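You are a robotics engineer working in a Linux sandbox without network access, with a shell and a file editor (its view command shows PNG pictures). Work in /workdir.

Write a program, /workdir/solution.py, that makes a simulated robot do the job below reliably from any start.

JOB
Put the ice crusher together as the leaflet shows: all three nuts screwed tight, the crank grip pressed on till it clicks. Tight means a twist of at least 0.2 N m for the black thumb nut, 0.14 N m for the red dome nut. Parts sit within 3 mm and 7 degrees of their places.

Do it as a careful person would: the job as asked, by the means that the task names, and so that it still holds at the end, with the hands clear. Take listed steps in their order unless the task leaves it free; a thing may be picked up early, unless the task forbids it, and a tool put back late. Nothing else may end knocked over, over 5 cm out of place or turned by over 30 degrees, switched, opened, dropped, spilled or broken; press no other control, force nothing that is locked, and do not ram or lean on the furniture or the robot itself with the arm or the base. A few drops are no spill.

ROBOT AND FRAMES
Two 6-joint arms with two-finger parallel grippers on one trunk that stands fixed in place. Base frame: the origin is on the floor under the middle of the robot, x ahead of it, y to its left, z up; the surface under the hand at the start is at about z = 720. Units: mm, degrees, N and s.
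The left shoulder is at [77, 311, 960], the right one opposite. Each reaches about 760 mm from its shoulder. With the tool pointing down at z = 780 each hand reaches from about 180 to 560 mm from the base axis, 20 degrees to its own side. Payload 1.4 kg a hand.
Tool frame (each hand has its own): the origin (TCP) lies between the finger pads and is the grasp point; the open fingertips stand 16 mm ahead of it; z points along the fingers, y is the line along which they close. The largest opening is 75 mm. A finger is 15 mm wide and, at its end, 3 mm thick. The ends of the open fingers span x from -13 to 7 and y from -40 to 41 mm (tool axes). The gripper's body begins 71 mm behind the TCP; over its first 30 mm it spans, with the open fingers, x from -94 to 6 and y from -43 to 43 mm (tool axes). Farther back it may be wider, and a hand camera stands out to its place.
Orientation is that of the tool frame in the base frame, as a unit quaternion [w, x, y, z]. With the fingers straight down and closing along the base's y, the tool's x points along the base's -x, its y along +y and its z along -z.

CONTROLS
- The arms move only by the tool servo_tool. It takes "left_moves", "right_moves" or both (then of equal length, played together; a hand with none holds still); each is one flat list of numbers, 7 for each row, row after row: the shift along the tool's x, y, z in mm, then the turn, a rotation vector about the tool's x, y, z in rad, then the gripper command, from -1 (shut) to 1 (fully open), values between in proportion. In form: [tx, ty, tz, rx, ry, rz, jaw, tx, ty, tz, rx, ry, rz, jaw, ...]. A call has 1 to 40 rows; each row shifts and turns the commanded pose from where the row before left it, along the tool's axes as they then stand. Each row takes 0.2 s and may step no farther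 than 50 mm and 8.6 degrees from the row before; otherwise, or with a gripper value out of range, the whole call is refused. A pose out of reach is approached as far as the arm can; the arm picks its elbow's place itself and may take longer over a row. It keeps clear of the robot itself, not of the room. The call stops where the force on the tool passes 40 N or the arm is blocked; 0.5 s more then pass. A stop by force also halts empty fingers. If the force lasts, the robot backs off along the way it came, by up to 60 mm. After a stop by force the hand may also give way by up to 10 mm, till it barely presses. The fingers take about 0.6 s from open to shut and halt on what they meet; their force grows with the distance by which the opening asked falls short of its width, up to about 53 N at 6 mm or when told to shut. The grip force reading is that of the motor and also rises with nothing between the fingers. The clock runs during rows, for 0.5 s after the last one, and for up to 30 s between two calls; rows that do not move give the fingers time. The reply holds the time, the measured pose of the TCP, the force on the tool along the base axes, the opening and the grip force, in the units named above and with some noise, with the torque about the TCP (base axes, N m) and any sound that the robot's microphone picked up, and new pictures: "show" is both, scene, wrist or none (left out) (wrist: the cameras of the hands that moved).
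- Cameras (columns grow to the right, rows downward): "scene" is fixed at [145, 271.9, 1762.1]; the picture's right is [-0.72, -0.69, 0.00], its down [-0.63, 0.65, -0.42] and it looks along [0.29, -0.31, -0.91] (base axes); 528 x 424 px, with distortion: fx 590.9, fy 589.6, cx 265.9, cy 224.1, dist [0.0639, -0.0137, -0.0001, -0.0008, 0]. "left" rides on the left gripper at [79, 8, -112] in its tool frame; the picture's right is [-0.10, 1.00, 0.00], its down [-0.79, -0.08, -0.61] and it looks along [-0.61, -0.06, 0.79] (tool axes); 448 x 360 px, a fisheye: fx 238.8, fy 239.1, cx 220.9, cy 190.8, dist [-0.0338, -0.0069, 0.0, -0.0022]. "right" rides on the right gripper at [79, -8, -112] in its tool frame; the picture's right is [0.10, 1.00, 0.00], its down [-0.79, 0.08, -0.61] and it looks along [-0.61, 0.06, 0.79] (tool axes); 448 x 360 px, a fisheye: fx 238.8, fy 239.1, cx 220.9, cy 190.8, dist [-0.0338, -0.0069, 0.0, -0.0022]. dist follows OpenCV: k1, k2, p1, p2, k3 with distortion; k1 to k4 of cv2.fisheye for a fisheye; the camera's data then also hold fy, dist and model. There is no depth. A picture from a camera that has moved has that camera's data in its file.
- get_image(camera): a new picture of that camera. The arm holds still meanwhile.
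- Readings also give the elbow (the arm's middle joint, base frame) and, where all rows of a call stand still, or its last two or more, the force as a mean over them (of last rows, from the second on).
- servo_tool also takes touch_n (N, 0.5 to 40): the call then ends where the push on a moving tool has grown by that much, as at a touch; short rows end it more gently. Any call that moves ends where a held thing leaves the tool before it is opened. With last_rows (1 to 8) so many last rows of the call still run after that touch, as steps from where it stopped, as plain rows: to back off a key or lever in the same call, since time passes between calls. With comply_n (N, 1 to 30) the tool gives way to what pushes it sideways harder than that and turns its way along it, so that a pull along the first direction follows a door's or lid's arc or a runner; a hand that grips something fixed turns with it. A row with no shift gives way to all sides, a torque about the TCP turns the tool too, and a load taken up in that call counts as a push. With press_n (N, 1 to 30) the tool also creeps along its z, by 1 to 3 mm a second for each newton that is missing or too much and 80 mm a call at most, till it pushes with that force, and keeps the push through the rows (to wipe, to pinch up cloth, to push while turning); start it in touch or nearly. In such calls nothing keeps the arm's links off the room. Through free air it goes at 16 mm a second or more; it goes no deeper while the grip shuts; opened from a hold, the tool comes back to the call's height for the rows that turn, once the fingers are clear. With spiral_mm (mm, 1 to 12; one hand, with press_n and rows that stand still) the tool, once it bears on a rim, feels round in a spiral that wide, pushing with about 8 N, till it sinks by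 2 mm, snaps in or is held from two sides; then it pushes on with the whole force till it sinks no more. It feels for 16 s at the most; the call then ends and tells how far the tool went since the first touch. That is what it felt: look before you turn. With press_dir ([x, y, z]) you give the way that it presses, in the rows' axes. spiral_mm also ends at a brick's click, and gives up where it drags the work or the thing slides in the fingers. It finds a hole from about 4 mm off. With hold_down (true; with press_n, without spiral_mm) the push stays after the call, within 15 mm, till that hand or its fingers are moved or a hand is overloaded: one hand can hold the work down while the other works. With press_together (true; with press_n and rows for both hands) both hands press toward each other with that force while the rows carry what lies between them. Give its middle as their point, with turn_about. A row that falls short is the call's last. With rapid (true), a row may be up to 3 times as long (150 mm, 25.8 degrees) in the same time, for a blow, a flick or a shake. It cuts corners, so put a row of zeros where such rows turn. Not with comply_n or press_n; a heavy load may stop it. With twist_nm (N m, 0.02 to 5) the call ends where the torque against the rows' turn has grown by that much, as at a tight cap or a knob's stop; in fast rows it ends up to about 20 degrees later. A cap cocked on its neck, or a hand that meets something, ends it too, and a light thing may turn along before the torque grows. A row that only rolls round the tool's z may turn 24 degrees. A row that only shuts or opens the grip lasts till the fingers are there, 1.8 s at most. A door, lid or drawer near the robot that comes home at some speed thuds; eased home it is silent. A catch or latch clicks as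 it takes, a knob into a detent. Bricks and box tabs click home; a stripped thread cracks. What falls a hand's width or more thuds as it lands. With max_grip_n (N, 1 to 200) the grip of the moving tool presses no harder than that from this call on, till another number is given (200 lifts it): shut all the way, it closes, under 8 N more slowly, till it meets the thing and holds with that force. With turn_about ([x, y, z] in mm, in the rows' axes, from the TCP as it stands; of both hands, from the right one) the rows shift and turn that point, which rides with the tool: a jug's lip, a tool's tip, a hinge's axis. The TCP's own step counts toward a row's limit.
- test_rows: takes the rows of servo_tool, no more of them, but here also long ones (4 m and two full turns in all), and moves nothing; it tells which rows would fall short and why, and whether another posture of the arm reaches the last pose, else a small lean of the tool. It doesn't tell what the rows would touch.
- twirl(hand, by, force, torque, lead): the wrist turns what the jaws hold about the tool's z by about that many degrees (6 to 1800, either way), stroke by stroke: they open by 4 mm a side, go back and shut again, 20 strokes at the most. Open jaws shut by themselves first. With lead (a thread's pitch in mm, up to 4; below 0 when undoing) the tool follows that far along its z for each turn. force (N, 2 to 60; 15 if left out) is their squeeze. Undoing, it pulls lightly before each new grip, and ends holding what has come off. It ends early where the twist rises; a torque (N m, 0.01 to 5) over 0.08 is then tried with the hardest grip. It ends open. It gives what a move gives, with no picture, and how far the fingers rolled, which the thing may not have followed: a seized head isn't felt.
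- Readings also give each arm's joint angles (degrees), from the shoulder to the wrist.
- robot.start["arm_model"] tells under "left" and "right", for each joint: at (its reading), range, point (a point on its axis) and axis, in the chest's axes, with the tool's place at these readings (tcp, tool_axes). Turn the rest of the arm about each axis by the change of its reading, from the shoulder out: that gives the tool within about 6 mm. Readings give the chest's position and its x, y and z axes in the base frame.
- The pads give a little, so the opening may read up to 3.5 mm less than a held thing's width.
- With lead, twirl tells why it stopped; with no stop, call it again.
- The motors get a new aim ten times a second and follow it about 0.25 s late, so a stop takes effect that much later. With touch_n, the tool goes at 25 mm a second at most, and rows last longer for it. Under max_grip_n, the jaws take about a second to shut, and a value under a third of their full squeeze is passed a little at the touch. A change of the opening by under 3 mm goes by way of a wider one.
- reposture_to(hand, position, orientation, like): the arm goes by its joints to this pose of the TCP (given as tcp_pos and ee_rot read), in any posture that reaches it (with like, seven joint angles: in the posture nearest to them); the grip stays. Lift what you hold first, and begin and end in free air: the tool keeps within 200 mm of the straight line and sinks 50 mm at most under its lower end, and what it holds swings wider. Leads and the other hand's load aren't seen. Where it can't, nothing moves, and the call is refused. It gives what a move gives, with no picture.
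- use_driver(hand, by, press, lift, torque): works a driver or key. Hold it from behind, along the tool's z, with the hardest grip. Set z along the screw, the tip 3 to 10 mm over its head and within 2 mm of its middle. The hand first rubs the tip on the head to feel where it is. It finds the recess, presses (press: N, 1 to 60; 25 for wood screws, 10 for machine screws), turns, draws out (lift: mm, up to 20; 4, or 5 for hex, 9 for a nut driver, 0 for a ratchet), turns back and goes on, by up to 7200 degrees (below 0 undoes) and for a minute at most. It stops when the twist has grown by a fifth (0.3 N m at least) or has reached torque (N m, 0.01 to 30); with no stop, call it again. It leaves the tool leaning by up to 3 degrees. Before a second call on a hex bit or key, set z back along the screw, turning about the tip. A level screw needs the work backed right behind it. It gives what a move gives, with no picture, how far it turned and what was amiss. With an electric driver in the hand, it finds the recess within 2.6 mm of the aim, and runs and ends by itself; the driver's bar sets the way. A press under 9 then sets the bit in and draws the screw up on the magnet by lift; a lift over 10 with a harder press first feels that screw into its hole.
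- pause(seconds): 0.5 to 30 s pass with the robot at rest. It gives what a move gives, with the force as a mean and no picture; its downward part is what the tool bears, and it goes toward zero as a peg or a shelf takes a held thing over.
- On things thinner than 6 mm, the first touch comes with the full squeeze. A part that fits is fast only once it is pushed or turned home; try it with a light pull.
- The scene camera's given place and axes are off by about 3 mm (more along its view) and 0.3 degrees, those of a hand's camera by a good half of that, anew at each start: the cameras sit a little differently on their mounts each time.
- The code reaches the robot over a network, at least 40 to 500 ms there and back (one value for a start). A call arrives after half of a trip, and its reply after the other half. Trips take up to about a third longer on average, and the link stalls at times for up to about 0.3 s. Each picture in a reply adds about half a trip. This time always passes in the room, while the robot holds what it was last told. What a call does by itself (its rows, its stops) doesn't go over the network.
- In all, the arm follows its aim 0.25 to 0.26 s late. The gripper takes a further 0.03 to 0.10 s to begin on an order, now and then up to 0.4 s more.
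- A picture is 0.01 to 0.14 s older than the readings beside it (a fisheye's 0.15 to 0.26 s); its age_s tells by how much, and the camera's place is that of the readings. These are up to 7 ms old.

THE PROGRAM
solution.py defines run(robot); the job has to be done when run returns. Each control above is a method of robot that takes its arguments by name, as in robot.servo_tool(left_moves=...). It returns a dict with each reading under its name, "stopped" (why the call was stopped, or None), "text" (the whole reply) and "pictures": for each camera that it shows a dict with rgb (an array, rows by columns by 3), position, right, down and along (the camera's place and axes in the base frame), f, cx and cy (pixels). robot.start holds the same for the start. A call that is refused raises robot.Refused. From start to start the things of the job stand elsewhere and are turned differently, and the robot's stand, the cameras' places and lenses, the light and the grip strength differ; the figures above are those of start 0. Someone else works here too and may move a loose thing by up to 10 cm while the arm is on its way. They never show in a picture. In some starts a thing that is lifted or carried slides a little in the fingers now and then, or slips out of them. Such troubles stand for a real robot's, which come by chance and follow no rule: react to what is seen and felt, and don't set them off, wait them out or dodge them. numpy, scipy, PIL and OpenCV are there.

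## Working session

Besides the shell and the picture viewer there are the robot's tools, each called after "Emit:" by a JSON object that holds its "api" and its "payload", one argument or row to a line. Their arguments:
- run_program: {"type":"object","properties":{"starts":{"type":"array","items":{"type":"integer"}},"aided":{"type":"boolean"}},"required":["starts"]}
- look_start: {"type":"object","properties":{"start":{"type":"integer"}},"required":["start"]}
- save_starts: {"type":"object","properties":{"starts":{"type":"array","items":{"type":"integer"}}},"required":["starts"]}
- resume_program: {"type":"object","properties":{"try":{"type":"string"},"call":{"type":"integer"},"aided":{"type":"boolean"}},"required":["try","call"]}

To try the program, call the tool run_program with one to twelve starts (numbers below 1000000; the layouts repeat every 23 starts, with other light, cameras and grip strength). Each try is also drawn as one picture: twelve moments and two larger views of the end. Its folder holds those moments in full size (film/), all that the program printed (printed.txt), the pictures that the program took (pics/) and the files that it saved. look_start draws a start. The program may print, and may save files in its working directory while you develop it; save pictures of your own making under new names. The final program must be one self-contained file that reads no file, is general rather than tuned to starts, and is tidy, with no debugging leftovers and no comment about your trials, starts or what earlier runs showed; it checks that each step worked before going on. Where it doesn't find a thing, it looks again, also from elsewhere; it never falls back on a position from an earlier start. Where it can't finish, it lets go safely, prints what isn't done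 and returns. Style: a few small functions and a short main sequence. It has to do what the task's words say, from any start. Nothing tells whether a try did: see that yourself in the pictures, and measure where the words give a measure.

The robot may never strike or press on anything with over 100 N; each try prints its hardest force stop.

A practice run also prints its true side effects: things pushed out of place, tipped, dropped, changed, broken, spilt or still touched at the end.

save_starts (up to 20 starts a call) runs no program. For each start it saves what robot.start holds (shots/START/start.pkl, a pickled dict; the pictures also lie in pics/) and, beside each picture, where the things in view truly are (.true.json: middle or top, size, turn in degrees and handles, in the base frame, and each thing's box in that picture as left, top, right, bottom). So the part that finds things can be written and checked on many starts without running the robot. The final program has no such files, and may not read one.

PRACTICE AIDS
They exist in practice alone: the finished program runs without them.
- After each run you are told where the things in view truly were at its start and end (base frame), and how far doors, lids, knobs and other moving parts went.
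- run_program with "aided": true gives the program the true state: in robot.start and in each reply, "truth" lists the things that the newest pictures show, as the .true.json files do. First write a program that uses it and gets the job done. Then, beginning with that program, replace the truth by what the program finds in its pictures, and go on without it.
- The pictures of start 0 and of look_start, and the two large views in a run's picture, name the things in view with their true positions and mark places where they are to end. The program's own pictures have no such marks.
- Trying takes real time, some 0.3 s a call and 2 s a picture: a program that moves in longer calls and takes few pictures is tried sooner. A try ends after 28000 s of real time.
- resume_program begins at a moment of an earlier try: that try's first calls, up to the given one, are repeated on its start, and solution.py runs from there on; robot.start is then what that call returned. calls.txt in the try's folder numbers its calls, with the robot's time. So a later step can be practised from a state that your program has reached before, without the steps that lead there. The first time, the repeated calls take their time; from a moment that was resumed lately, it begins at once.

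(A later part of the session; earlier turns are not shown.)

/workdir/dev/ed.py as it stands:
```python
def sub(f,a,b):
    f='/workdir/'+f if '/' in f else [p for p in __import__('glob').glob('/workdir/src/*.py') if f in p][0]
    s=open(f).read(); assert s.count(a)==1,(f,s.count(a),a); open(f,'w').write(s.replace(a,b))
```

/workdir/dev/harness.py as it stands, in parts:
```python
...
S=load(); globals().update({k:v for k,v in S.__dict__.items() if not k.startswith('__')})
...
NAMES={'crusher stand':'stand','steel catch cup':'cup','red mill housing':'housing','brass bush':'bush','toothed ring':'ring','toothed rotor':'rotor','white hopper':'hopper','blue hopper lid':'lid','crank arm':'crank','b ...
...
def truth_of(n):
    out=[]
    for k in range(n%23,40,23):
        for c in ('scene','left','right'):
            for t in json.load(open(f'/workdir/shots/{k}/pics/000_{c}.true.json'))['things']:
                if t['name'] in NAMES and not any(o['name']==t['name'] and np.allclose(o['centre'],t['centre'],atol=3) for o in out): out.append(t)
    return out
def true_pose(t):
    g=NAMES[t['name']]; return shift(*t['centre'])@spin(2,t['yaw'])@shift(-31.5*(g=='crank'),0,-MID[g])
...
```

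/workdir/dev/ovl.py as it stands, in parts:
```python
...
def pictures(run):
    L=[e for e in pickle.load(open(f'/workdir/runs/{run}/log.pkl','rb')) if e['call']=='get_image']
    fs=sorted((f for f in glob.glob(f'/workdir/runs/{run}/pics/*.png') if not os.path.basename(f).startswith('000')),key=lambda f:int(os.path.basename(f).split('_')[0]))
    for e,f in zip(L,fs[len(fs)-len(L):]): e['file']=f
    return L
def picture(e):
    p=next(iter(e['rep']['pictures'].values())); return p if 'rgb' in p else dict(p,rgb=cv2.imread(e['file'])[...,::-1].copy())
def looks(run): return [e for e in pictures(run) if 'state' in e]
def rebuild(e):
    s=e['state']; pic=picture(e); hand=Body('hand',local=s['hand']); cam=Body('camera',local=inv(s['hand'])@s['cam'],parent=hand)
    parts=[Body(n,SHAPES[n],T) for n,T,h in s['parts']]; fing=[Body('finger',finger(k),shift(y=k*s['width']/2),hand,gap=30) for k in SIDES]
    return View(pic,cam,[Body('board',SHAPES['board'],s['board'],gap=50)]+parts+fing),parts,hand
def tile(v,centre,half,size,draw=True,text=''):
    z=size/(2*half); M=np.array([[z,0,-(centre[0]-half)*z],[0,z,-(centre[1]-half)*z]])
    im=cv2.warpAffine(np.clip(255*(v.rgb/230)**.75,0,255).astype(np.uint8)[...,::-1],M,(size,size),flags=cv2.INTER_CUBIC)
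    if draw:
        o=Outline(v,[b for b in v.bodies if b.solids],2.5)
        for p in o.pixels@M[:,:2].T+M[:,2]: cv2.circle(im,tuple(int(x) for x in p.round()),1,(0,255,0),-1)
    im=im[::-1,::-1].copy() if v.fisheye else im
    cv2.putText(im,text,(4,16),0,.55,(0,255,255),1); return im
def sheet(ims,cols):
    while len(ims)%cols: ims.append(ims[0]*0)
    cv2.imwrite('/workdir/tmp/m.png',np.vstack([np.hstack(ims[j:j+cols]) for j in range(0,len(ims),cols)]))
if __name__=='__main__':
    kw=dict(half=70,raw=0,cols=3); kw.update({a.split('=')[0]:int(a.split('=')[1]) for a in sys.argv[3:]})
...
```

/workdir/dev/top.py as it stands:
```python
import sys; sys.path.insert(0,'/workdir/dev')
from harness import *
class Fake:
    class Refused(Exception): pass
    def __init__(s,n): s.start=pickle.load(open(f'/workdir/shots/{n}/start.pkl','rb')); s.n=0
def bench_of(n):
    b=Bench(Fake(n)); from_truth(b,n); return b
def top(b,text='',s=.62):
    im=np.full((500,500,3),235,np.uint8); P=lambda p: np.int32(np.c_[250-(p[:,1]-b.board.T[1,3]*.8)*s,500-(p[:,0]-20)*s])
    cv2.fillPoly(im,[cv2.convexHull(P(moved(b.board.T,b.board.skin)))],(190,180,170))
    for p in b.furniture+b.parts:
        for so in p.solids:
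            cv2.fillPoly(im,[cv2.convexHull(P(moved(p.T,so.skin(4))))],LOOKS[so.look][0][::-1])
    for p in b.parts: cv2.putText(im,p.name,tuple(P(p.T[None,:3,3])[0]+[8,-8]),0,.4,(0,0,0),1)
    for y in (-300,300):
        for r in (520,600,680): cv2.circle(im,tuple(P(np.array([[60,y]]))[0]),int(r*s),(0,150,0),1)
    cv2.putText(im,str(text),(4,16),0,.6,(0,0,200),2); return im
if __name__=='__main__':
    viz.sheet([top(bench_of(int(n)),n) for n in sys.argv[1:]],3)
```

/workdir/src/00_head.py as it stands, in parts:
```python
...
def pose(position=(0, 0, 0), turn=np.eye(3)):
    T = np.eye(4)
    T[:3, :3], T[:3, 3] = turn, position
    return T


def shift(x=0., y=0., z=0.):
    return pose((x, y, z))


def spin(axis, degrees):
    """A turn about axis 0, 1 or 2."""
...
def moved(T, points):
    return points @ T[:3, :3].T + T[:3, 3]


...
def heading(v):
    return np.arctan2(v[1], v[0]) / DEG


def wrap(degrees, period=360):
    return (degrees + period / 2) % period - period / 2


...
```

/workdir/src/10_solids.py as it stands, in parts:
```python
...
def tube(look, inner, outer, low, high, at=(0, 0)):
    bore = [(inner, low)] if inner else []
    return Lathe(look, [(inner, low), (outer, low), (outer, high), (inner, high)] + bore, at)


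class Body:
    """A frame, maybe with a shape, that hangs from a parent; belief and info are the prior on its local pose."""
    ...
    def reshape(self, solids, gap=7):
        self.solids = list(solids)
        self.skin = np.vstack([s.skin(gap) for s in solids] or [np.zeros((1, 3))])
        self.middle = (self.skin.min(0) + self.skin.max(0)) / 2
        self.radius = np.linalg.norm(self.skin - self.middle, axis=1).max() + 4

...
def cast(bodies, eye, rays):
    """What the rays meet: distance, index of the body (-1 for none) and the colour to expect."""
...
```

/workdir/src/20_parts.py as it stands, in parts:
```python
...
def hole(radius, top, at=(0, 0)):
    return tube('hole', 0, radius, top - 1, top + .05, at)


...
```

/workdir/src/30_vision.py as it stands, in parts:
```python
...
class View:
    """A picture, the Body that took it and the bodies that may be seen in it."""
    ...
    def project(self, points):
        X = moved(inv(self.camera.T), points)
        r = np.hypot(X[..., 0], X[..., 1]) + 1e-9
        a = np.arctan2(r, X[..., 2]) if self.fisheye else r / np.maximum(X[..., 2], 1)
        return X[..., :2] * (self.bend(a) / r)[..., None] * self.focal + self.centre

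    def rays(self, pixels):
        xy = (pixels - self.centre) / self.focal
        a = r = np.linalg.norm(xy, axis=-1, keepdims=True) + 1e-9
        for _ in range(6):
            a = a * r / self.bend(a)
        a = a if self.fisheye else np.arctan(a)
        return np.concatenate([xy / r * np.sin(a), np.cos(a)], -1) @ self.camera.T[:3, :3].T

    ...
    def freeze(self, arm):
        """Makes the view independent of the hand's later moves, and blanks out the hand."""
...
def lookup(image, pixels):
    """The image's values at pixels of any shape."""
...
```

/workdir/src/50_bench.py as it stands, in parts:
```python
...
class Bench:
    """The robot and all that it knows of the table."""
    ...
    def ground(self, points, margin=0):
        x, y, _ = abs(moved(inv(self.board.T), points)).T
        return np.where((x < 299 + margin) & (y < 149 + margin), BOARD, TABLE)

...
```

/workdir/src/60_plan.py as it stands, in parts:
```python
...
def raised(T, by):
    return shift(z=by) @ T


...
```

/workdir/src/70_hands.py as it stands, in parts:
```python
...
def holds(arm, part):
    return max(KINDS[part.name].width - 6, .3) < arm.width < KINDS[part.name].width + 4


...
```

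View /workdir/tmp/m.png

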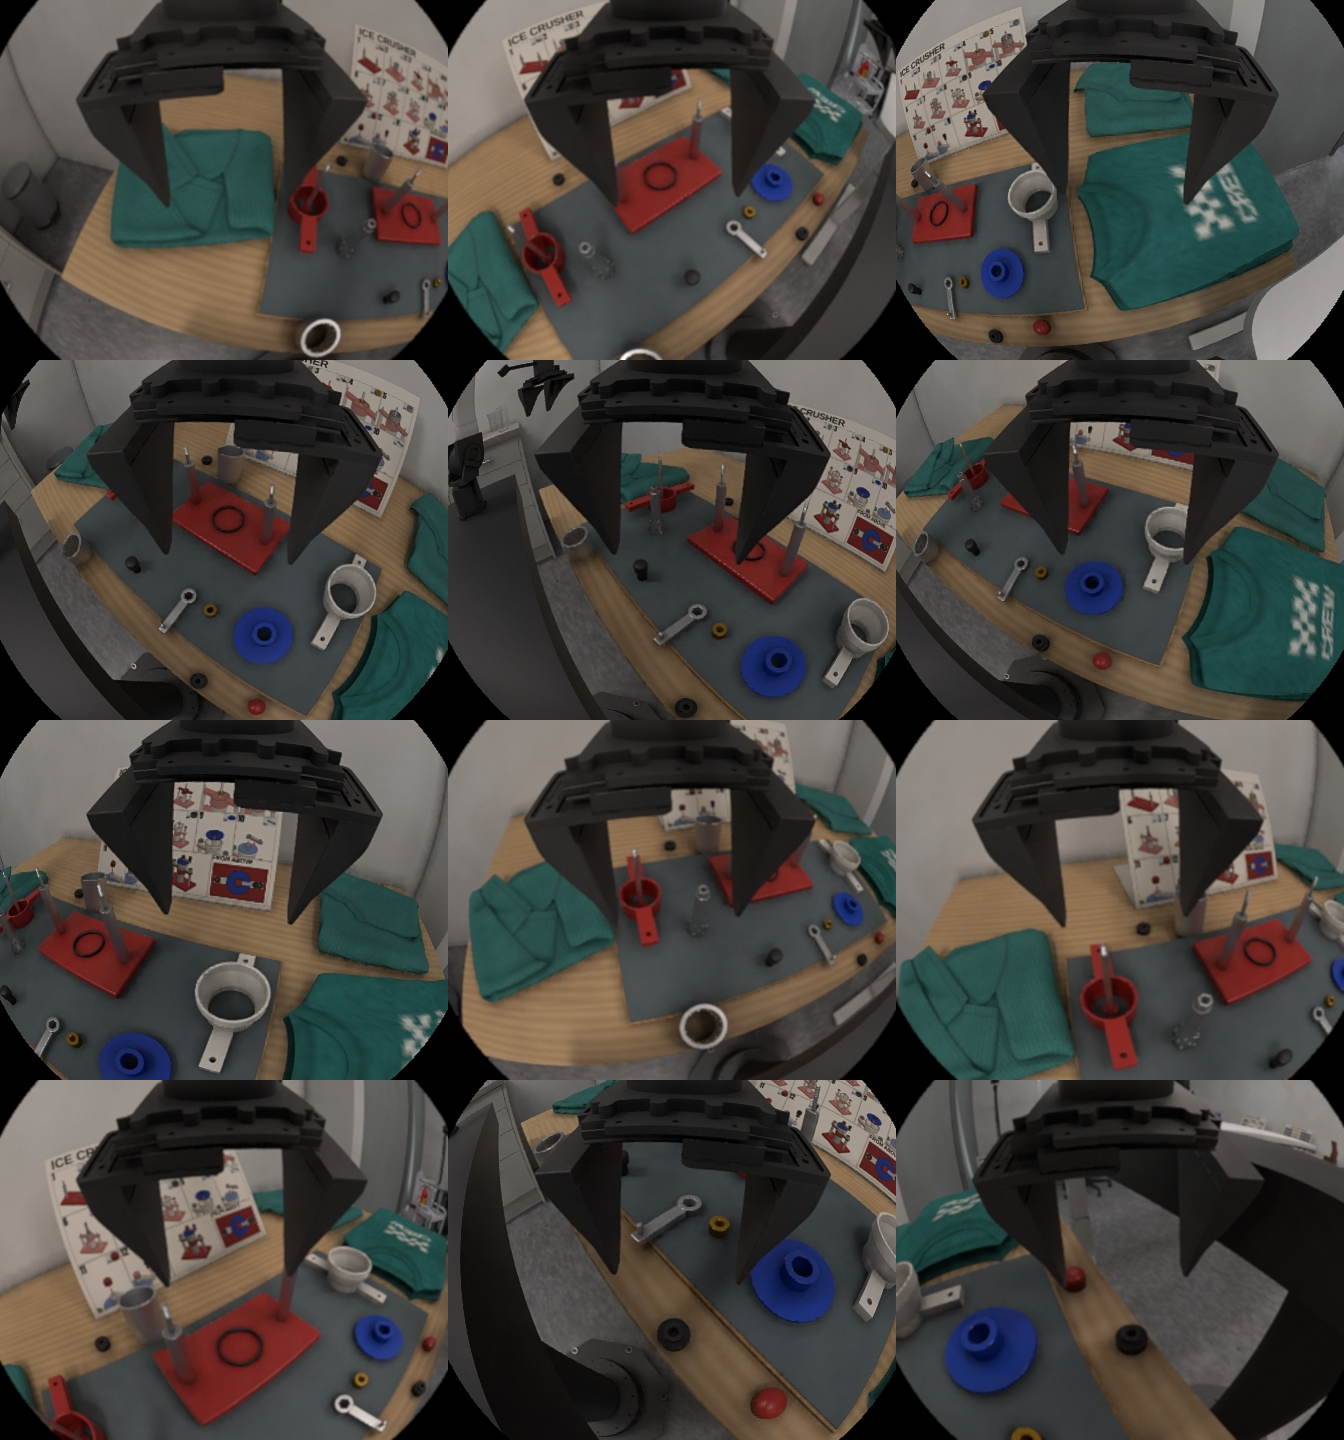

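```bash
cd /workdir; cat > dev/t_v2.py <<'E'
import sys; sys.path.insert(0,'/workdir/dev')
from ovl import *
ims=[]
for run,n in (('025_start5',5),('025_start14',14),('025_start4',4)):
    for t in truth_of(n):
        if t['name']=='black thumb nut':
            print(n,t)
            c=np.array(t['centre']); L=looks(run); L=sorted(L,key=lambda e:np.linalg.norm(e['state']['cam'][:3,3]-c))
            k=0
            for e in L:
                v,parts,hand=rebuild(e); p=v.project(c)
                if v.holds(p[None])[0] and k<3:
                    v.rgb=v.rgb*1.8; ims.append(tile(v,p,25,250,False,'%d t%d %d'%(n,t['tilt'],np.linalg.norm(e['state']['cam'][:3,3]-c)))); k+=1
sheet(ims,6)
E
python3 dev/t_v2.py
```

```text
5 {'name': 'black thumb nut', 'centre': [609.0, 175.0, 728.0], 'size': [25.0, 25.0, 15.0], 'yaw': 76.0, 'tilt': 0, 'foot_top_z': [720.0, 735.0], 'box': [128, 296, 146, 313]}
5 {'name': 'black thumb nut', 'centre': [235.0, -118.0, 727.0], 'size': [25.0, 25.0, 15.0], 'yaw': -122.0, 'tilt': 180, 'foot_top_z': [720.0, 735.0], 'box': [397, 228, 412, 243]}
14 {'name': 'black thumb nut', 'centre': [589.0, -13.0, 732.0], 'size': [25.0, 25.0, 15.0], 'yaw': -85.0, 'tilt': 90, 'foot_top_z': [717.0, 747.0], 'box': [193, 228, 205, 244]}
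14 {'name': 'black thumb nut', 'centre': [378.0, -22.0, 736.0], 'size': [25.0, 25.0, 15.0], 'yaw': -2.0, 'tilt': 0, 'foot_top_z': [729.0, 744.0], 'box': [313, 250, 329, 266]}
4 {'name': 'black thumb nut', 'centre': [187.0, -95.0, 728.0], 'size': [25.0, 25.0, 15.0], 'yaw': -169.0, 'tilt': 0, 'foot_top_z': [720.0, 735.0], 'box': [199, 295, 212, 306]}
4 {'name': 'black thumb nut', 'centre': [208.0, 43.0, 732.0], 'size': [25.0, 25.0, 15.0], 'yaw': 89.0, 'tilt': 90, 'foot_top_z': [717.0, 747.0], 'box': [213, 258, 221, 269]}
```

View /workdir/tmp/m.png

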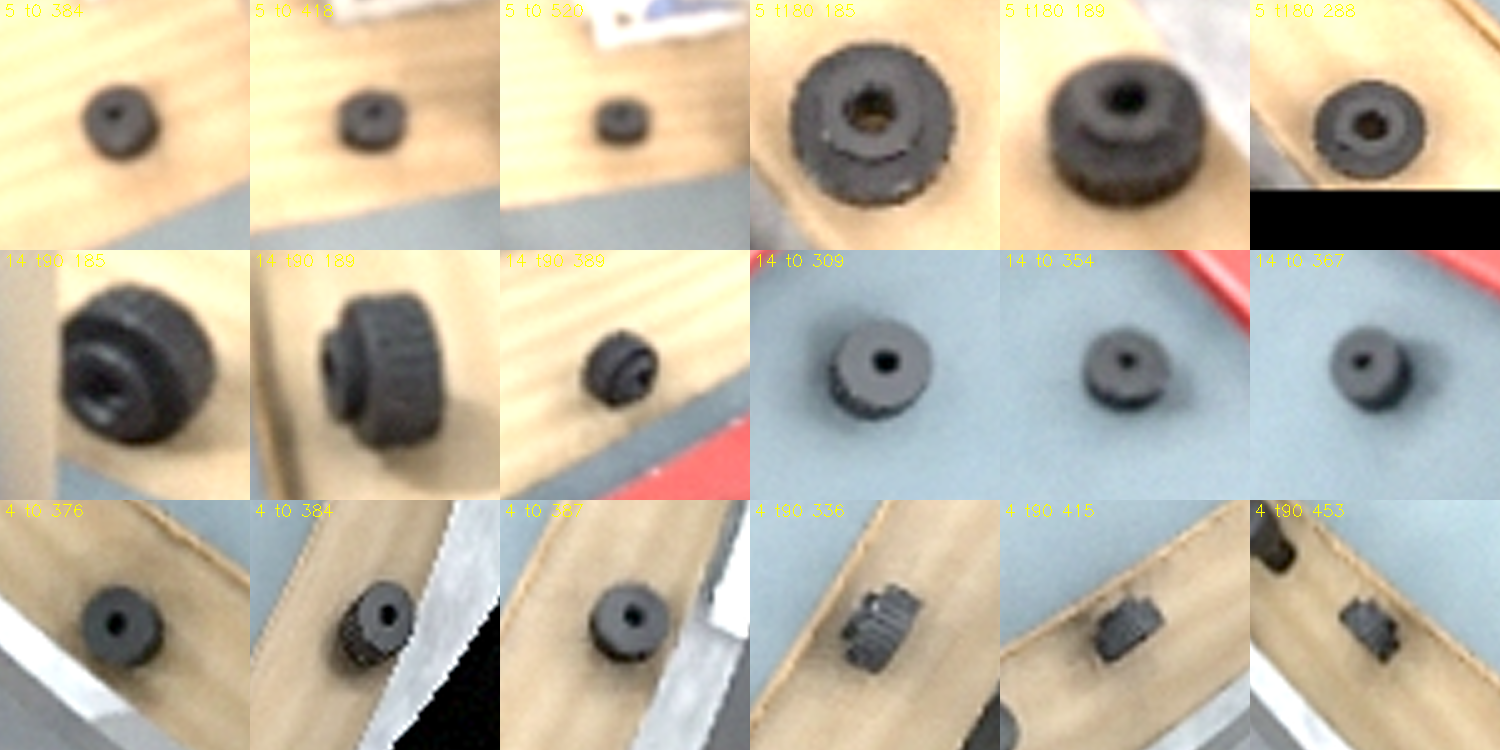

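```bash
cd /workdir; python3 - <<'E'
import sys; sys.path.insert(0,'dev')
from ed import sub
sub('20_',"""    'nut': [tube('black', 0, 12.5, 0, 14.6), hole(3.1, 14.6)],""","""    'nut': [tube('black', 0, 7.4, 0, 4), tube('black', 0, 12.5, 4, 14.6), tube('hole', 0, 3.1, -.05, 14.65)],""")
E
cat > dev/t_col.py <<'E'
import sys; sys.path.insert(0,'/workdir/dev')
from ovl import *
runs=sorted(glob.glob('/workdir/runs/025_*'))
D={}
names=list(LOOKS)
real=dict(S.LOOKS)
for i,k in enumerate(names): S.LOOKS[k]=((i,1,0),(i,0,0))
for r in runs:
    r=os.path.basename(r)
    for e in looks(r)[:6:2]:
        v,parts,hand=rebuild(e)
        v.bodies.append(Body('palm',[box('hand',(-94,8),(-70,70),(-100,-63))],parent=hand,gap=30))
        pix=np.indices(v.usable.shape)[::-1].transpose(1,2,0).reshape(-1,2).astype(float); rays=v.rays(pix); eye=v.camera.T[:3,3]
        d,idx,col=cast(v.bodies,eye,rays)
        P=eye+rays*((720-eye[2])/np.minimum(rays[:,2],-1e-3))[:,None]; L=moved(inv(v.bodies[0].T),P)
        lab=col[:,0].round().astype(int); lab[(idx<0)&~((abs(L[:,0])<280)&(L[:,1]>0)&(L[:,1]<220))]=-1
        lab=np.where(lab<0,-1,lab*2+(col[:,1]>.6)); lab[(idx<0)&(lab>=0)]=1
        lab=lab.reshape(v.usable.shape); ok=(ndimage.minimum_filter(lab,3)==ndimage.maximum_filter(lab,3))&v.usable
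        rgb=cv2.GaussianBlur(v.rgb,(0,0),.7)
        mat=np.median(rgb[ok&(lab==3)],0); wood=np.median(rgb[ok&(lab==1)],0); fing=np.median(rgb[ok&(lab//2==10)],0)
        print(r,e['state']['side'],mat.round(),wood.round(),fing.round(),(np.log(mat/mat[1])).round(2),np.log(wood/mat).round(2),np.log(fing/fing[1]).round(2))
        rgb=rgb*np.array([76,87,95])/mat
        for k in np.unique(lab[ok]):
            if k>=0: x=rgb[ok&(lab==k)]; D.setdefault((names[k//2],k%2),[]).append(x[::len(x)//500+1])
for k in sorted(D):
    x=np.log(np.vstack(D[k])+10); f=np.c_[x[:,0]-x[:,1],x[:,2]-x[:,1],x.mean(1)]
    print(k,len(x),np.median(np.vstack(D[k]),0).round(),*np.percentile(f,[10,50,90],axis=0).T.round(2))
for n in range(23):
    t=next(t for t in truth_of(n) if NAMES[t['name']]=='board'); s=next(t for t in truth_of(n) if NAMES[t['name']]=='stand'); B=shift(*t['centre'])@spin(2,wrap(t['yaw']+90,180)-90)
    L=moved(inv(B),np.array([x['centre'] for x in truth_of(n)]))
    print(n,t['centre'][:2],t['yaw'],s['yaw'],L[:,:2].min(0).round(),L[:,:2].max(0).round())
E
python3 dev/t_col.py
```

```text
025_start11 right [71. 82. 86.] [152. 133. 101.] [41. 41. 41.] [-0.15  0.    0.05] [0.76 0.48 0.15] [-0.02  0.   -0.01]
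025_start11 right [78. 89. 96.] [160. 139. 104.] [47. 48. 48.] [-0.14  0.    0.07] [0.72 0.44 0.08] [-0.02  0.   -0.01]
025_start11 left [72. 76. 83.] [157. 136. 106.] [45. 46. 47.] [-0.06  0.    0.09] [0.78 0.58 0.24] [-0.03  0.    0.03]
025_start14 right [ 79.  92. 103.] [182. 157. 120.] [38. 39. 39.] [-0.15  0.    0.12] [0.84 0.54 0.16] [-0.01  0.    0.01]
025_start14 right [75. 87. 97.] [164. 140. 107.] [42. 43. 43.] [-0.15  0.    0.11] [0.78 0.48 0.09] [-0.01  0.    0.01]
025_start14 left [73. 79. 85.] [154. 132. 101.] [45. 46. 46.] [-0.08  0.    0.07] [0.74 0.51 0.17] [-0.03  0.    0.01]
025_start16 right [ 81.  92. 104.] [190. 163. 128.] [43. 44. 45.] [-0.12  0.    0.12] [0.85 0.58 0.21] [-0.03  0.    0.02]
025_start16 right [74. 83. 93.] [155. 133. 104.] [47. 48. 49.] [-0.13  0.    0.11] [0.75 0.47 0.12] [-0.02  0.    0.02]
025_start16 left [76. 78. 82.] [164. 136. 104.] [47. 46. 46.] [-0.02  0.    0.06] [0.77 0.56 0.23] [0.03 0.   0.  ]
025_start17 right [65. 70. 74.] [104.  81.  63.] [34. 34. 34.] [-0.08  0.    0.06] [ 0.47  0.14 -0.16] [0.02 0.   0.01]
025_start17 right [77. 85. 92.] [152. 125.  95.] [43. 43. 44.] [-0.09  0.    0.08] [0.68 0.38 0.03] [-0.    0.    0.04]
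025_start17 right [ 83.  91. 101.] [197. 162. 123.] [61. 60. 62.] [-0.1  0.   0.1] [0.87 0.57 0.2 ] [0.02 0.   0.03]
025_start19 right [62. 78. 94.] [140. 133. 115.] [34. 39. 45.] [-0.23  0.    0.18] [0.81 0.53 0.2 ] [-0.14  0.    0.14]
025_start19 right [ 67.  85. 105.] [143. 135. 114.] [40. 46. 53.] [-0.24  0.    0.21] [0.76 0.46 0.08] [-0.15  0.    0.14]
025_start19 left [70. 76. 86.] [125. 105.  88.] [46. 47. 50.] [-0.09  0.    0.12] [0.58 0.31 0.02] [-0.02  0.    0.06]
025_start22 right [ 78.  90. 100.] [165. 143. 111.] [38. 39. 40.] [-0.14  0.    0.11] [0.74 0.47 0.11] [-0.03  0.    0.01]
025_start22 right [ 79.  91. 101.] [157. 135. 104.] [45. 46. 47.] [-0.14  0.    0.11] [0.69 0.39 0.03] [-0.02  0.    0.01]
025_start22 left [70. 83. 92.] [138. 126.  99.] [40. 45. 47.] [-0.18  0.    0.11] [0.68 0.42 0.07] [-0.1   0.    0.04]
025_start25 right [ 77.  88. 103.] [163. 142. 115.] [42. 43. 46.] [-0.14  0.    0.15] [0.76 0.48 0.11] [-0.04  0.    0.06]
025_start25 right [ 78.  90. 102.] [159. 138. 111.] [46. 47. 50.] [-0.15  0.    0.13] [0.72 0.43 0.08] [-0.03  0.    0.06]
025_start25 left [67. 76. 88.] [141. 130. 109.] [42. 48. 52.] [-0.14  0.    0.14] [0.75 0.54 0.22] [-0.11  0.    0.1 ]
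025_start38 right [71. 82. 91.] [148. 127. 100.] [38. 39. 41.] [-0.14  0.    0.09] [0.73 0.43 0.1 ] [-0.03  0.    0.04]
025_start38 right [ 79.  91. 102.] [162. 137. 107.] [46. 46. 49.] [-0.14  0.    0.11] [0.72 0.41 0.05] [-0.01  0.    0.04]
025_start38 left [72. 79. 85.] [141. 122.  95.] [43. 45. 46.] [-0.09  0.    0.07] [0.67 0.44 0.11] [-0.06  0.    0.02]
025_start4 right [ 86. 101. 110.] [205. 176. 132.] [56. 59. 60.] [-0.16  0.    0.09] [0.87 0.55 0.18] [-0.05  0.    0.01]
025_start4 left [82. 91. 99.] [169. 143. 111.] [58. 61. 63.] [-0.11  0.    0.09] [0.73 0.45 0.12] [-0.05  0.    0.02]
025_start4 left [ 86.  98. 107.] [181. 155. 120.] [54. 58. 60.] [-0.13  0.    0.09] [0.75 0.46 0.11] [-0.08  0.    0.02]
025_start5 right [86. 93. 98.] [206. 164. 119.] [41. 38. 36.] [-0.08  0.    0.06] [0.87 0.57 0.19] [ 0.07  0.   -0.06]
025_start5 right [82. 88. 93.] [181. 144. 103.] [49. 46. 44.] [-0.07  0.    0.05] [0.79 0.49 0.11] [ 0.06  0.   -0.05]
025_start5 left [84. 84. 84.] [161. 125.  91.] [48. 45. 42.] [0.   0.   0.01] [0.65 0.4  0.07] [ 0.08  0.   -0.06]
025_start6 right [69. 75. 75.] [122. 101.  73.] [32. 31. 29.] [-0.08  0.    0.01] [ 0.57  0.3  -0.03] [ 0.01  0.   -0.06]
025_start6 right [79. 88. 91.] [155. 128.  91.] [38. 38. 36.] [-0.1   0.    0.04] [0.67 0.37 0.  ] [ 0.01  0.   -0.04]
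025_start6 right [ 93. 103. 107.] [210. 172. 123.] [61. 60. 58.] [-0.1   0.    0.04] [0.81 0.51 0.14] [ 0.02  0.   -0.03]
025_start8 right [70. 84. 95.] [159. 140. 111.] [49. 53. 56.] [-0.18  0.    0.13] [0.82 0.51 0.15] [-0.07  0.    0.07]
025_start8 left [68. 84. 97.] [132. 119.  99.] [40. 44. 49.] [-0.21  0.    0.14] [0.67 0.35 0.03] [-0.11  0.    0.1 ]
025_start8 left [ 70.  87. 101.] [140. 128. 106.] [43. 48. 53.] [-0.21  0.    0.16] [0.69 0.39 0.04] [-0.1  0.   0.1]
('black', np.int64(0)) 1053 [51. 20. 21.] [0.45 0.71 0.93] [-0.02  0.03  0.1 ] [3.35 3.65 3.91]
('hand', np.int64(0)) 17924 [45. 47. 48.] [-0.09 -0.04 -0.  ] [-0.02  0.02  0.05] [3.58 4.04 5.3 ]
('hand', np.int64(1)) 14774 [183. 193. 195.] [-0.1  -0.04 -0.02] [-0.01  0.01  0.04] [5.19 5.3  5.39]
('mat', np.int64(1)) 17862 [76. 87. 95.] [-0.19 -0.13 -0.02] [0.01 0.06 0.09] [4.22 4.55 4.74]
('red', np.int64(0)) 8587 [73. 28. 28.] [0.43 0.79 1.03] [-0.04  0.01  0.06] [3.65 3.9  4.17]
('red', np.int64(1)) 16628 [142.  51.  48.] [0.79 0.91 1.  ] [-0.07 -0.03 -0.01] [4.27 4.4  4.5 ]
('steel', np.int64(0)) 13100 [87. 67. 70.] [0.01 0.2  0.66] [-0.03  0.03  0.08] [4.17 4.43 4.59]
('steel', np.int64(1)) 534 [113. 117. 119.] [-0.09 -0.03 -0.  ] [-0.02  0.02  0.04] [4.74 4.84 4.95]
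('thread', np.int64(0)) 584 [146. 154. 155.] [-0.09 -0.02  0.  ] [-0.02  0.01  0.05] [4.82 5.09 5.33]
('thread', np.int64(1)) 3 [133. 136. 136.] [-0.03 -0.02 -0.02] [-0.    0.    0.03] [4.93 4.97 5.03]
('wood', np.int64(1)) 16601 [160. 138. 106.] [0.07 0.14 0.17] [-0.27 -0.24 -0.14] [4.55 4.96 5.09]
0 [422.0, 14.0] -90.0 -90.0 [-245. -186.] [245. 196.]
1 [422.0, -36.0] -90.0 -90.0 [-387. -144.] [245. 189.]
2 [422.0, 14.0] -90.0 -90.0 [-257. -176.] [245. 178.]
3 [415.0, -324.0] -135.0 -135.0 [-255. -179.] [201. 209.]
4 [372.0, 14.0] -90.0 -113.0 [-265. -185.] [245. 200.]
5 [422.0, 14.0] -90.0 -90.0 [-245. -187.] [245. 187.]
6 [415.0, -324.0] -135.0 -135.0 [-360. -187.] [245. 159.]
7 [415.0, -253.0] -135.0 -135.0 [-245. -171.] [245. 186.]
8 [379.0, -76.0] -135.0 49.0 [-290. -185.] [245. 204.]
9 [422.0, -36.0] -90.0 -90.0 [-246. -186.] [245. 169.]
10 [422.0, 14.0] -90.0 -90.0 [-298. -181.] [245. 179.]
11 [522.0, 14.0] -90.0 -90.0 [-245. -186.] [260. 208.]
12 [422.0, -36.0] -90.0 -90.0 [-245. -179.] [245. 195.]
13 [472.0, -36.0] -90.0 -90.0 [-337. -177.] [245. 202.]
14 [422.0, 14.0] -90.0 -90.0 [-245. -124.] [245. 169.]
15 [522.0, 14.0] -90.0 140.0 [-372. -192.] [265. 183.]
16 [422.0, 14.0] -90.0 -90.0 [-245. -142.] [245. 190.]
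17 [415.0, -324.0] -135.0 45.0 [-265. -174.] [245. 192.]
18 [422.0, 14.0] -90.0 -90.0 [-264. -187.] [173. 193.]
19 [522.0, 14.0] -90.0 -174.0 [-245. -169.] [245. 141.]
20 [415.0, -253.0] -135.0 -135.0 [-311. -174.] [187. 210.]
21 [422.0, 14.0] -90.0 -90.0 [-307. -175.] [245. 179.]
22 [422.0, 14.0] -90.0 -90.0 [-292. -175.] [245. 198.]
```

```bash
cd /workdir; cat > dev/t_col.py <<'E'
import sys; sys.path.insert(0,'/workdir/dev')
from ovl import *
runs=sorted(glob.glob('/workdir/runs/025_*'))
D={}
names=list(LOOKS)
for i,k in enumerate(names): S.LOOKS[k]=((i,1,0),(i,0,0))
for r in runs:
    r=os.path.basename(r); n=int(r.split('start')[1])
    extra_=[Body(NAMES[t['name']],SHAPES[NAMES[t['name']]],true_pose(t)) for t in truth_of(n) if NAMES[t['name']] not in('board','stand')]
    for e in looks(r)[:6:2]:
        v,parts,hand=rebuild(e); v.bodies+=extra_
        v.bodies.append(Body('palm',[box('hand',(-94,8),(-70,70),(-100,-63))],parent=hand,gap=30))
        pix=np.indices(v.usable.shape)[::-1].transpose(1,2,0).reshape(-1,2).astype(float); rays=v.rays(pix); eye=v.camera.T[:3,3]
        d,idx,col=cast(v.bodies,eye,rays)
        P=eye+rays*((720-eye[2])/np.minimum(rays[:,2],-1e-3))[:,None]; L=moved(inv(v.bodies[0].T),P)
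        lab=col[:,0].round().astype(int); lab[(idx<0)&~((abs(L[:,0])<280)&(L[:,1]>0)&(L[:,1]<220))]=-1
        lab=np.where(lab<0,-1,lab*2+(col[:,1]>.6)); lab[(idx<0)&(lab>=0)]=1
        lab=np.where(lab<0,-1,lab+100*(idx+1))
        lab=lab.reshape(v.usable.shape); ok=(ndimage.minimum_filter(lab,2)==ndimage.maximum_filter(lab,2))&v.usable
        rgb=cv2.GaussianBlur(v.rgb,(0,0),.7)
        fing=np.median(rgb[ok&(lab%100//2==10)],0)
        rgb=rgb*fing.mean()/fing
        for k in np.unique(lab[ok]):
            if k>=0: x=rgb[ok&(lab==k)]; D.setdefault((names[k%100//2],int(k%2),v.bodies[k//100-1].name if k>=100 else ''),[]).append(x[::len(x)//500+1])
for k in sorted(D):
    x=np.log(np.vstack(D[k])+10); f=np.c_[x[:,0]-x[:,1],x[:,2]-x[:,1],x.mean(1)]
    print(k,len(x),np.median(np.vstack(D[k]),0).round(),*np.percentile(f,[10,50,90],axis=0).T.round(2))
E
python3 dev/t_col.py
```

```text
('black', 0, 'grip') 1502 [26. 24. 22.] [-0.07  0.07  0.16] [-0.2  -0.05  0.06] [3.22 3.52 3.91]
('black', 0, 'nut') 1879 [25. 25. 25.] [-0.12 -0.02  0.16] [-0.22  0.05  0.11] [3.26 3.56 3.93]
('black', 0, 'stand') 3514 [56. 23. 24.] [0.41 0.69 0.94] [-0.03  0.01  0.05] [3.38 3.74 4.02]
('black', 1, 'grip') 1659 [47. 47. 47.] [-0.04  0.01  0.11] [-0.13  0.01  0.05] [3.81 4.05 4.38]
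('black', 1, 'nut') 4776 [43. 43. 44.] [-0.05 -0.01  0.12] [-0.15  0.03  0.06] [3.75 3.98 4.27]
('black', 1, 'stand') 220 [71. 36. 37.] [0.4  0.57 0.69] [-0.02  0.    0.03] [3.77 4.02 4.19]
('blue', 0, 'lid') 1478 [ 10.  34. 112.] [-0.9  -0.72 -0.48] [0.86 1.01 1.13] [3.49 3.86 4.21]
('blue', 1, 'lid') 10241 [ 39.  64. 156.] [-0.49 -0.41 -0.29] [0.69 0.83 0.89] [4.24 4.44 4.56]
('brass', 0, 'bush') 785 [73. 54. 19.] [0.07 0.2  0.39] [-1.15 -0.79 -0.32] [3.6  3.99 4.35]
('brass', 1, 'bush') 1035 [111.  90.  40.] [0.11 0.21 0.27] [-0.93 -0.72 -0.38] [4.17 4.46 4.62]
('hand', 0, 'finger') 34259 [39. 40. 39.] [-0.04 -0.    0.04] [-0.03 -0.    0.02] [3.67 3.9  4.22]
('hand', 0, 'palm') 17858 [57. 58. 59.] [-0.04 -0.01  0.02] [-0.03  0.    0.03] [3.5  4.23 5.29]
('hand', 1, 'palm') 15817 [183. 185. 184.] [-0.03 -0.01  0.02] [-0.02 -0.    0.02] [5.12 5.27 5.41]
('hole', 1, 'bush') 157 [70. 45.  7.] [0.24 0.33 0.47] [-1.41 -1.11 -0.66] [3.32 3.75 4.33]
('hole', 1, 'crank') 1137 [50. 54. 57.] [-0.1  -0.05 -0.01] [0.01 0.04 0.07] [3.64 4.15 4.81]
('hole', 1, 'cup') 1244 [47. 50. 51.] [-0.06 -0.03  0.  ] [0.01 0.03 0.05] [3.87 4.08 4.39]
('hole', 1, 'hopper') 240 [117. 117. 114.] [-0.02 -0.    0.02] [-0.04 -0.02 -0.01] [4.29 4.83 5.13]
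('hole', 1, 'housing') 210 [87. 28. 29.] [0.55 1.02 1.42] [-0.05 -0.    0.05] [3.58 3.94 4.24]
('hole', 1, 'lid') 2999 [ 9. 18. 52.] [-0.61 -0.37 -0.15] [0.29 0.82 1.11] [3.06 3.45 3.91]
('hole', 1, 'nut') 147 [18. 19. 20.] [-0.1  -0.03  0.04] [0.01 0.05 0.12] [2.83 3.37 3.86]
('hole', 1, 'rotor') 140 [65. 66. 68.] [-0.06 -0.03  0.05] [-0.    0.03  0.05] [3.97 4.33 4.83]
('mat', 0, 'board') 302 [109.  93.  76.] [0.07 0.16 0.22] [-0.35 -0.21 -0.13] [4.45 4.61 4.68]
('mat', 1, 'board') 17780 [77. 87. 91.] [-0.13 -0.11 -0.07] [0.03 0.05 0.07] [4.27 4.55 4.69]
('red', 0, 'dome') 1034 [76. 27. 26.] [0.51 0.89 1.04] [-0.15 -0.    0.04] [3.54 3.89 4.19]
('red', 0, 'housing') 12288 [79. 21. 20.] [0.71 1.06 1.34] [-0.09 -0.03  0.02] [3.38 3.78 4.16]
('red', 0, 'stand') 13509 [84. 32. 31.] [0.41 0.83 1.04] [-0.05 -0.01  0.04] [3.65 4.   4.31]
('red', 1, 'dome') 2927 [140.  52.  50.] [0.45 0.87 1.02] [-0.11 -0.04  0.  ] [4.17 4.4  4.66]
('red', 1, 'housing') 7862 [151.  53.  50.] [0.64 0.93 1.06] [-0.07 -0.04 -0.01] [4.25 4.45 4.61]
('red', 1, 'stand') 16522 [144.  50.  47.] [0.81 0.94 1.03] [-0.07 -0.05 -0.03] [4.2  4.39 4.53]
('steel', 0, 'crank') 2232 [75. 78. 81.] [-0.1  -0.05  0.03] [-0.01  0.03  0.06] [4.03 4.48 4.98]
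('steel', 0, 'cup') 12212 [68. 70. 72.] [-0.1  -0.03  0.09] [-0.    0.03  0.06] [4.2  4.38 4.6 ]
('steel', 0, 'housing') 5402 [87. 62. 62.] [-0.02  0.33  0.66] [-0.05 -0.01  0.03] [4.07 4.38 4.65]
('steel', 0, 'ring') 5865 [69. 68. 67.] [-0.1  -0.01  0.12] [-0.14  0.01  0.05] [4.08 4.35 4.66]
('steel', 0, 'rotor') 7402 [76. 72. 73.] [-0.07  0.04  0.18] [-0.1   0.02  0.06] [4.22 4.42 4.64]
('steel', 0, 'stand') 13514 [91. 66. 68.] [0.04 0.23 0.71] [-0.05  0.01  0.06] [4.14 4.43 4.64]
('steel', 1, 'crank') 6294 [127. 128. 130.] [-0.04 -0.02  0.02] [-0.01  0.01  0.04] [4.74 4.93 5.19]
('steel', 1, 'cup') 2341 [113. 114. 116.] [-0.04 -0.02  0.03] [-0.01  0.02  0.04] [4.47 4.82 5.17]
('steel', 1, 'housing') 1 [111.  96.  83.] [0.13 0.13 0.13] [-0.14 -0.14 -0.14] [4.66 4.66 4.66]
('steel', 1, 'ring') 1931 [115. 116. 115.] [-0.07 -0.02  0.08] [-0.1   0.02  0.04] [4.19 4.83 5.17]
('steel', 1, 'rotor') 2354 [73. 75. 77.] [-0.08 -0.02  0.13] [-0.08  0.04  0.06] [4.24 4.44 4.71]
('steel', 1, 'stand') 1412 [114. 112. 110.] [-0.03  0.01  0.07] [-0.07 -0.    0.03] [4.66 4.81 4.94]
('thread', 0, 'housing') 360 [172. 167. 164.] [-0.03  0.01  0.08] [-0.07 -0.    0.02] [4.88 5.17 5.51]
('thread', 0, 'stand') 1190 [146. 145. 142.] [-0.05  0.01  0.05] [-0.06 -0.01  0.02] [4.74 5.04 5.36]
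('thread', 1, 'housing') 140 [142. 133. 123.] [-0.02  0.06  0.15] [-0.17 -0.06  0.03] [4.71 4.96 5.03]
('thread', 1, 'stand') 60 [140. 138. 135.] [-0.01  0.02  0.06] [-0.07 -0.02  0.01] [4.88 5.   5.2 ]
('white', 0, 'hopper') 13366 [139. 139. 135.] [-0.02  0.    0.03] [-0.04 -0.02  0.  ] [4.58 5.   5.23]
('white', 1, 'hopper') 9506 [190. 189. 185.] [-0.02  0.    0.03] [-0.04 -0.02 -0.  ] [4.95 5.29 5.45]
('wood', 1, '') 16337 [165. 138. 104.] [0.15 0.17 0.19] [-0.28 -0.26 -0.23] [4.73 4.97 5.13]
```

```bash
cd /workdir; python3 - <<'E'
import sys; sys.path.insert(0,'dev')
from ed import sub
sub('30_','''        """Makes the view independent of the hand's later moves, and blanks out the hand."""''','''        """Makes the view independent of the hand's later moves, and blanks out the hand, which tells what grey is."""''')
sub('30_','''        self.usable &= cv2.dilate(hidden, np.ones((13, 13))) == 0
''','''        self.grey = np.median(self.rgb[self.usable & (hidden > 0)], axis=0)
        self.usable &= cv2.dilate(hidden, np.ones((13, 13))) == 0
''')
E
cat > src/80_find.py <<'E'
# ---------------------------------------------------------------- finding things

# Each material's log of red over green, of blue over green and of brightness; and their spreads.
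TINTS = {'mat': (-.11, .05, 4.5, .035, .035, .25), 'wood': (.17, -.26, 4.9, .06, .07, .35),
         'red': (.9, -.03, 4.1, .25, .1, .5), 'blue': (-.5, .85, 4.2, .3, .25, .5),
         'brass': (.2, -.75, 4.2, .12, .22, .4), 'white': (0, -.02, 5.2, .04, .04, .2),
         'black': (0, 0, 3.7, .09, .11, .28), 'steel': (.02, 0, 4.6, .09, .06, .35)}
LAYERS = np.array([3, 7, 11, 15, 20, 26, 32, 38, 48, 58, 68, 82, 96, 112])
WINGED = ('board', 'stand', 'housing', 'hopper', 'crank')


def materials(view):
    """For each pixel and material, the log of its likelihood."""
    r, g, b = np.log(cv2.GaussianBlur(view.rgb, (0, 0), .7) * view.grey.mean() / view.grey + 10).transpose(2, 0, 1)
    tint, table = np.dstack([r - g, b - g, (r + g + b) / 3]), np.float32(list(TINTS.values()))
    like = np.exp(-.5 * (((tint[:, :, None] - table[:, :3]) / table[:, 3:]) ** 2).sum(3))
    return np.log(like / (like.sum(2, keepdims=True) + .05) + .05)


class Lattice:
    """How well some views agree that a material is at each point of a lattice over the table."""

    def __init__(self, bench, views, half=(450, 240), step=4):
        self.bench, self.views, self.frame, self.step = bench, views, bench.board.T, step
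        self.floor = moved(self.frame, np.mgrid[-half[0]:half[0]:step, -half[1]:half[1]:step, :1].transpose(1, 2, 3, 0)[:, :, 0])
        self.floor[..., 2] = bench.ground(self.floor.reshape(-1, 3)).reshape(self.floor.shape[:2])
        self.corner, total, count = np.array(half), np.log(.1), 1
        for view in views:
            pixels = view.project(self.floor + LAYERS[:, None, None, None] * UP)
            seen = np.float32(view.holds(pixels))[..., None]
            total, count = total + 2 * seen * lookup(materials(view), pixels), count + 2 * seen
        self.sure = np.float32(np.exp(total / count))

    def cells(self, points, corner):
        return (abs(points[:, 2:] - LAYERS).argmin(1), *((points[:, :2] + corner) / self.step).round().astype(int).T)

    def vacant(self):
        """The points that no known part accounts for."""
        taken = np.zeros(self.sure.shape[:3], bool)
        for part in self.bench.known:
            skin = moved(part.T, part.skin)
            skin = np.c_[moved(inv(self.frame), skin)[:, :2], skin[:, 2] - self.bench.ground(skin)]
            taken[self.cells(skin[(abs(skin) < [*self.corner - 5, 130]).all(1)], self.corner)] = True
        return ~ndimage.maximum_filter(taken, (3, 5, 5))

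    def match(self, skins, turn, vacant):
        """For each place: how much more a body, so turned, agrees with the views than the space around it does."""
        skins = [(look, moved(turn, skin)) for look, skin in skins]
        reach, score = int(max(abs(skin[:, :2]).max() for _, skin in skins) / self.step) + 5, 0
        shapes = np.zeros((len(TINTS), len(LAYERS), 2 * reach + 1, 2 * reach + 1), bool)
        for look, skin in skins:
            shapes[look][self.cells(skin[skin[:, 2] < 120], reach * self.step)] = True
        solid = shapes.any(0)
        halo = ndimage.maximum_filter(solid, (1, 7, 7)) & ~ndimage.maximum_filter(solid, (3, 3, 3))
        for look, layer in np.argwhere(shapes.any((2, 3))):
            around = halo[layer] * shapes[look, layer].sum() / halo[layer].sum().clip(1)
            score = score + cv2.filter2D(self.sure[layer, ..., look] * vacant[layer], -1, shapes[look, layer] - around,
                                         borderType=cv2.BORDER_CONSTANT)
        return score / shapes.sum()

    def candidates(self, body, tilt, count):
        """The likeliest poses of a body whose axis is tilted so far, each with its score."""
        skins = [(list(TINTS).index(s.look), s.skin(self.step * .7)) for s in body.solids if s.look in TINTS]
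        lying = spin(1, tilt) @ shift(*-body.middle)
        lying = raised(lying, -moved(lying, body.skin)[:, 2].min())
        yaws = range(0, 360 if body.name == 'crank' or tilt == 90 else 180 if body.name in WINGED else 1, 20 if tilt else 6)
        turns, vacant = [spin(2, yaw) @ lying for yaw in yaws], self.vacant()
        scores = np.array([self.match(skins, turn, vacant) for turn in turns])
        best = scores.max(0)
        peaks = sorted(np.argwhere(best == ndimage.maximum_filter(best, 9)), key=lambda cell: -best[tuple(cell)])
        return [(best[i, j], pose(self.floor[i, j], self.frame[:3, :3]) @ turns[scores[:, i, j].argmax()])
                for i, j in peaks[:count]]
E
cat > dev/t_det.py <<'E'
import sys; sys.path.insert(0,'/workdir/dev')
from ovl import *
from top import Fake
def frozen(b,e,hand=None):
    s=e['shot']; arm=b.arms[s['side']=='right']; arm.hand.put(s['hand'] if hand is None else hand,None,s['info']); arm.camera.local=s['mount']
    for k,f in zip(SIDES,arm.fingers): f.local=shift(y=k*s['width']/2)
    return View(picture(e),arm.camera,[]).freeze(arm)
def setup(n):
    b=Bench(Fake(n)); L=pictures('025_start%d'%n)
    return b,[frozen(b,e) for e in L[:4]],[frozen(b,e,e['state']['hand']) for e in L[4:10]]
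if __name__=='__main__':
    n=int(sys.argv[1]); b,far,near=setup(n); T=truth_of(n)
    t=next(t for t in T if NAMES[t['name']]=='board')
    b.board.put(shift(430,-100,720)@spin(2,-90)); t0=time.time()
    lat=Lattice(b,far,(650,380),8); print(time.time()-t0)
    c=lat.candidates(b.board,0,2); print(time.time()-t0,[(round(s,2),P[:3,3],round(heading(P[:2,0]))) for s,P in c],t['centre'],t['yaw'])
    im0=np.uint8(255*lat.sure[1][...,[0,1,2]].clip(0,1)).transpose(1,0,2)[::-1]
    b.board.put(shift(*t['centre'][:2],720)@spin(2,t['yaw']),None,FLAT); t0=time.time()
    lat=Lattice(b,near); print(time.time()-t0)
    pal=np.array([(30,30,30),(0,40,60),(0,0,255),(255,0,0),(0,220,220),(255,255,255),(255,0,255),(0,255,0)])
    ims=[cv2.resize(np.uint8((lat.sure[k]@pal).clip(0,255)).transpose(1,0,2)[::-1],(675,360),interpolation=0) for k in (0,2,4,7,10)]+[cv2.resize(im0,(675,360))]
    sheet(ims,2)
    for p in b.parts:
        t0=time.time(); c=lat.candidates(p,0,4)
        ts=[t for t in T if NAMES[t['name']]==p.name]
        print(p.name,'%.1fs'%(time.time()-t0),[('%.2f'%s,'%.0f'%min(np.linalg.norm(moved(P,p.middle)-t['centre']) for t in ts)) for s,P in c],[t['tilt'] for t in ts])
        p.put(c[0][1],None,FLAT)
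E
python3 dev/t_det.py 5
```

```text
0.730811357498169
1.2075672149658203 [(np.float64(0.2), array([410.,   6., 729.]), -90), (np.float64(0.13), array([418., 254., 720.]), 84)] [422.0, 14.0, 724.0] -90.0
1.3239705562591553
stand 2.3s [('0.50', '2'), ('0.15', '274'), ('0.05', '344'), ('0.04', '460')] [0]
cup 0.1s [('0.17', '420'), ('0.16', '14'), ('0.15', '391'), ('0.15', '443')] [12]
housing 2.1s [('0.31', '1'), ('0.12', '66'), ('0.09', '93'), ('0.09', '57')] [0]
bush 0.0s [('0.46', '1'), ('0.06', '300'), ('0.06', '387'), ('0.06', '438')] [0]
ring 0.0s [('0.16', '55'), ('0.15', '362'), ('0.14', '331'), ('0.13', '130')] [10]
rotor 0.0s [('0.33', '211'), ('0.33', '250'), ('0.32', '297'), ('0.31', '328')] [0]
hopper 1.0s [('0.16', '3'), ('0.06', '67'), ('0.06', '68'), ('0.06', '117')] [0]
nut 0.0s [('0.30', '221'), ('0.25', '4'), ('0.23', '3'), ('0.14', '114')] [0, 180]
nut 0.0s [('0.25', '4'), ('0.23', '3'), ('0.14', '114'), ('0.12', '62')] [0, 180]
lid 0.0s [('0.60', '1'), ('0.03', '366'), ('0.03', '278'), ('0.03', '634')] [0]
crank 0.8s [('0.42', '134'), ('0.33', '130'), ('0.33', '365'), ('0.33', '113')] [0]
dome 0.0s [('0.38', '2'), ('0.14', '559'), ('0.09', '553'), ('0.07', '574')] [0]
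grip 0.0s [('0.20', '314'), ('0.16', '332'), ('0.11', '278'), ('0.07', '136')] [0]
```

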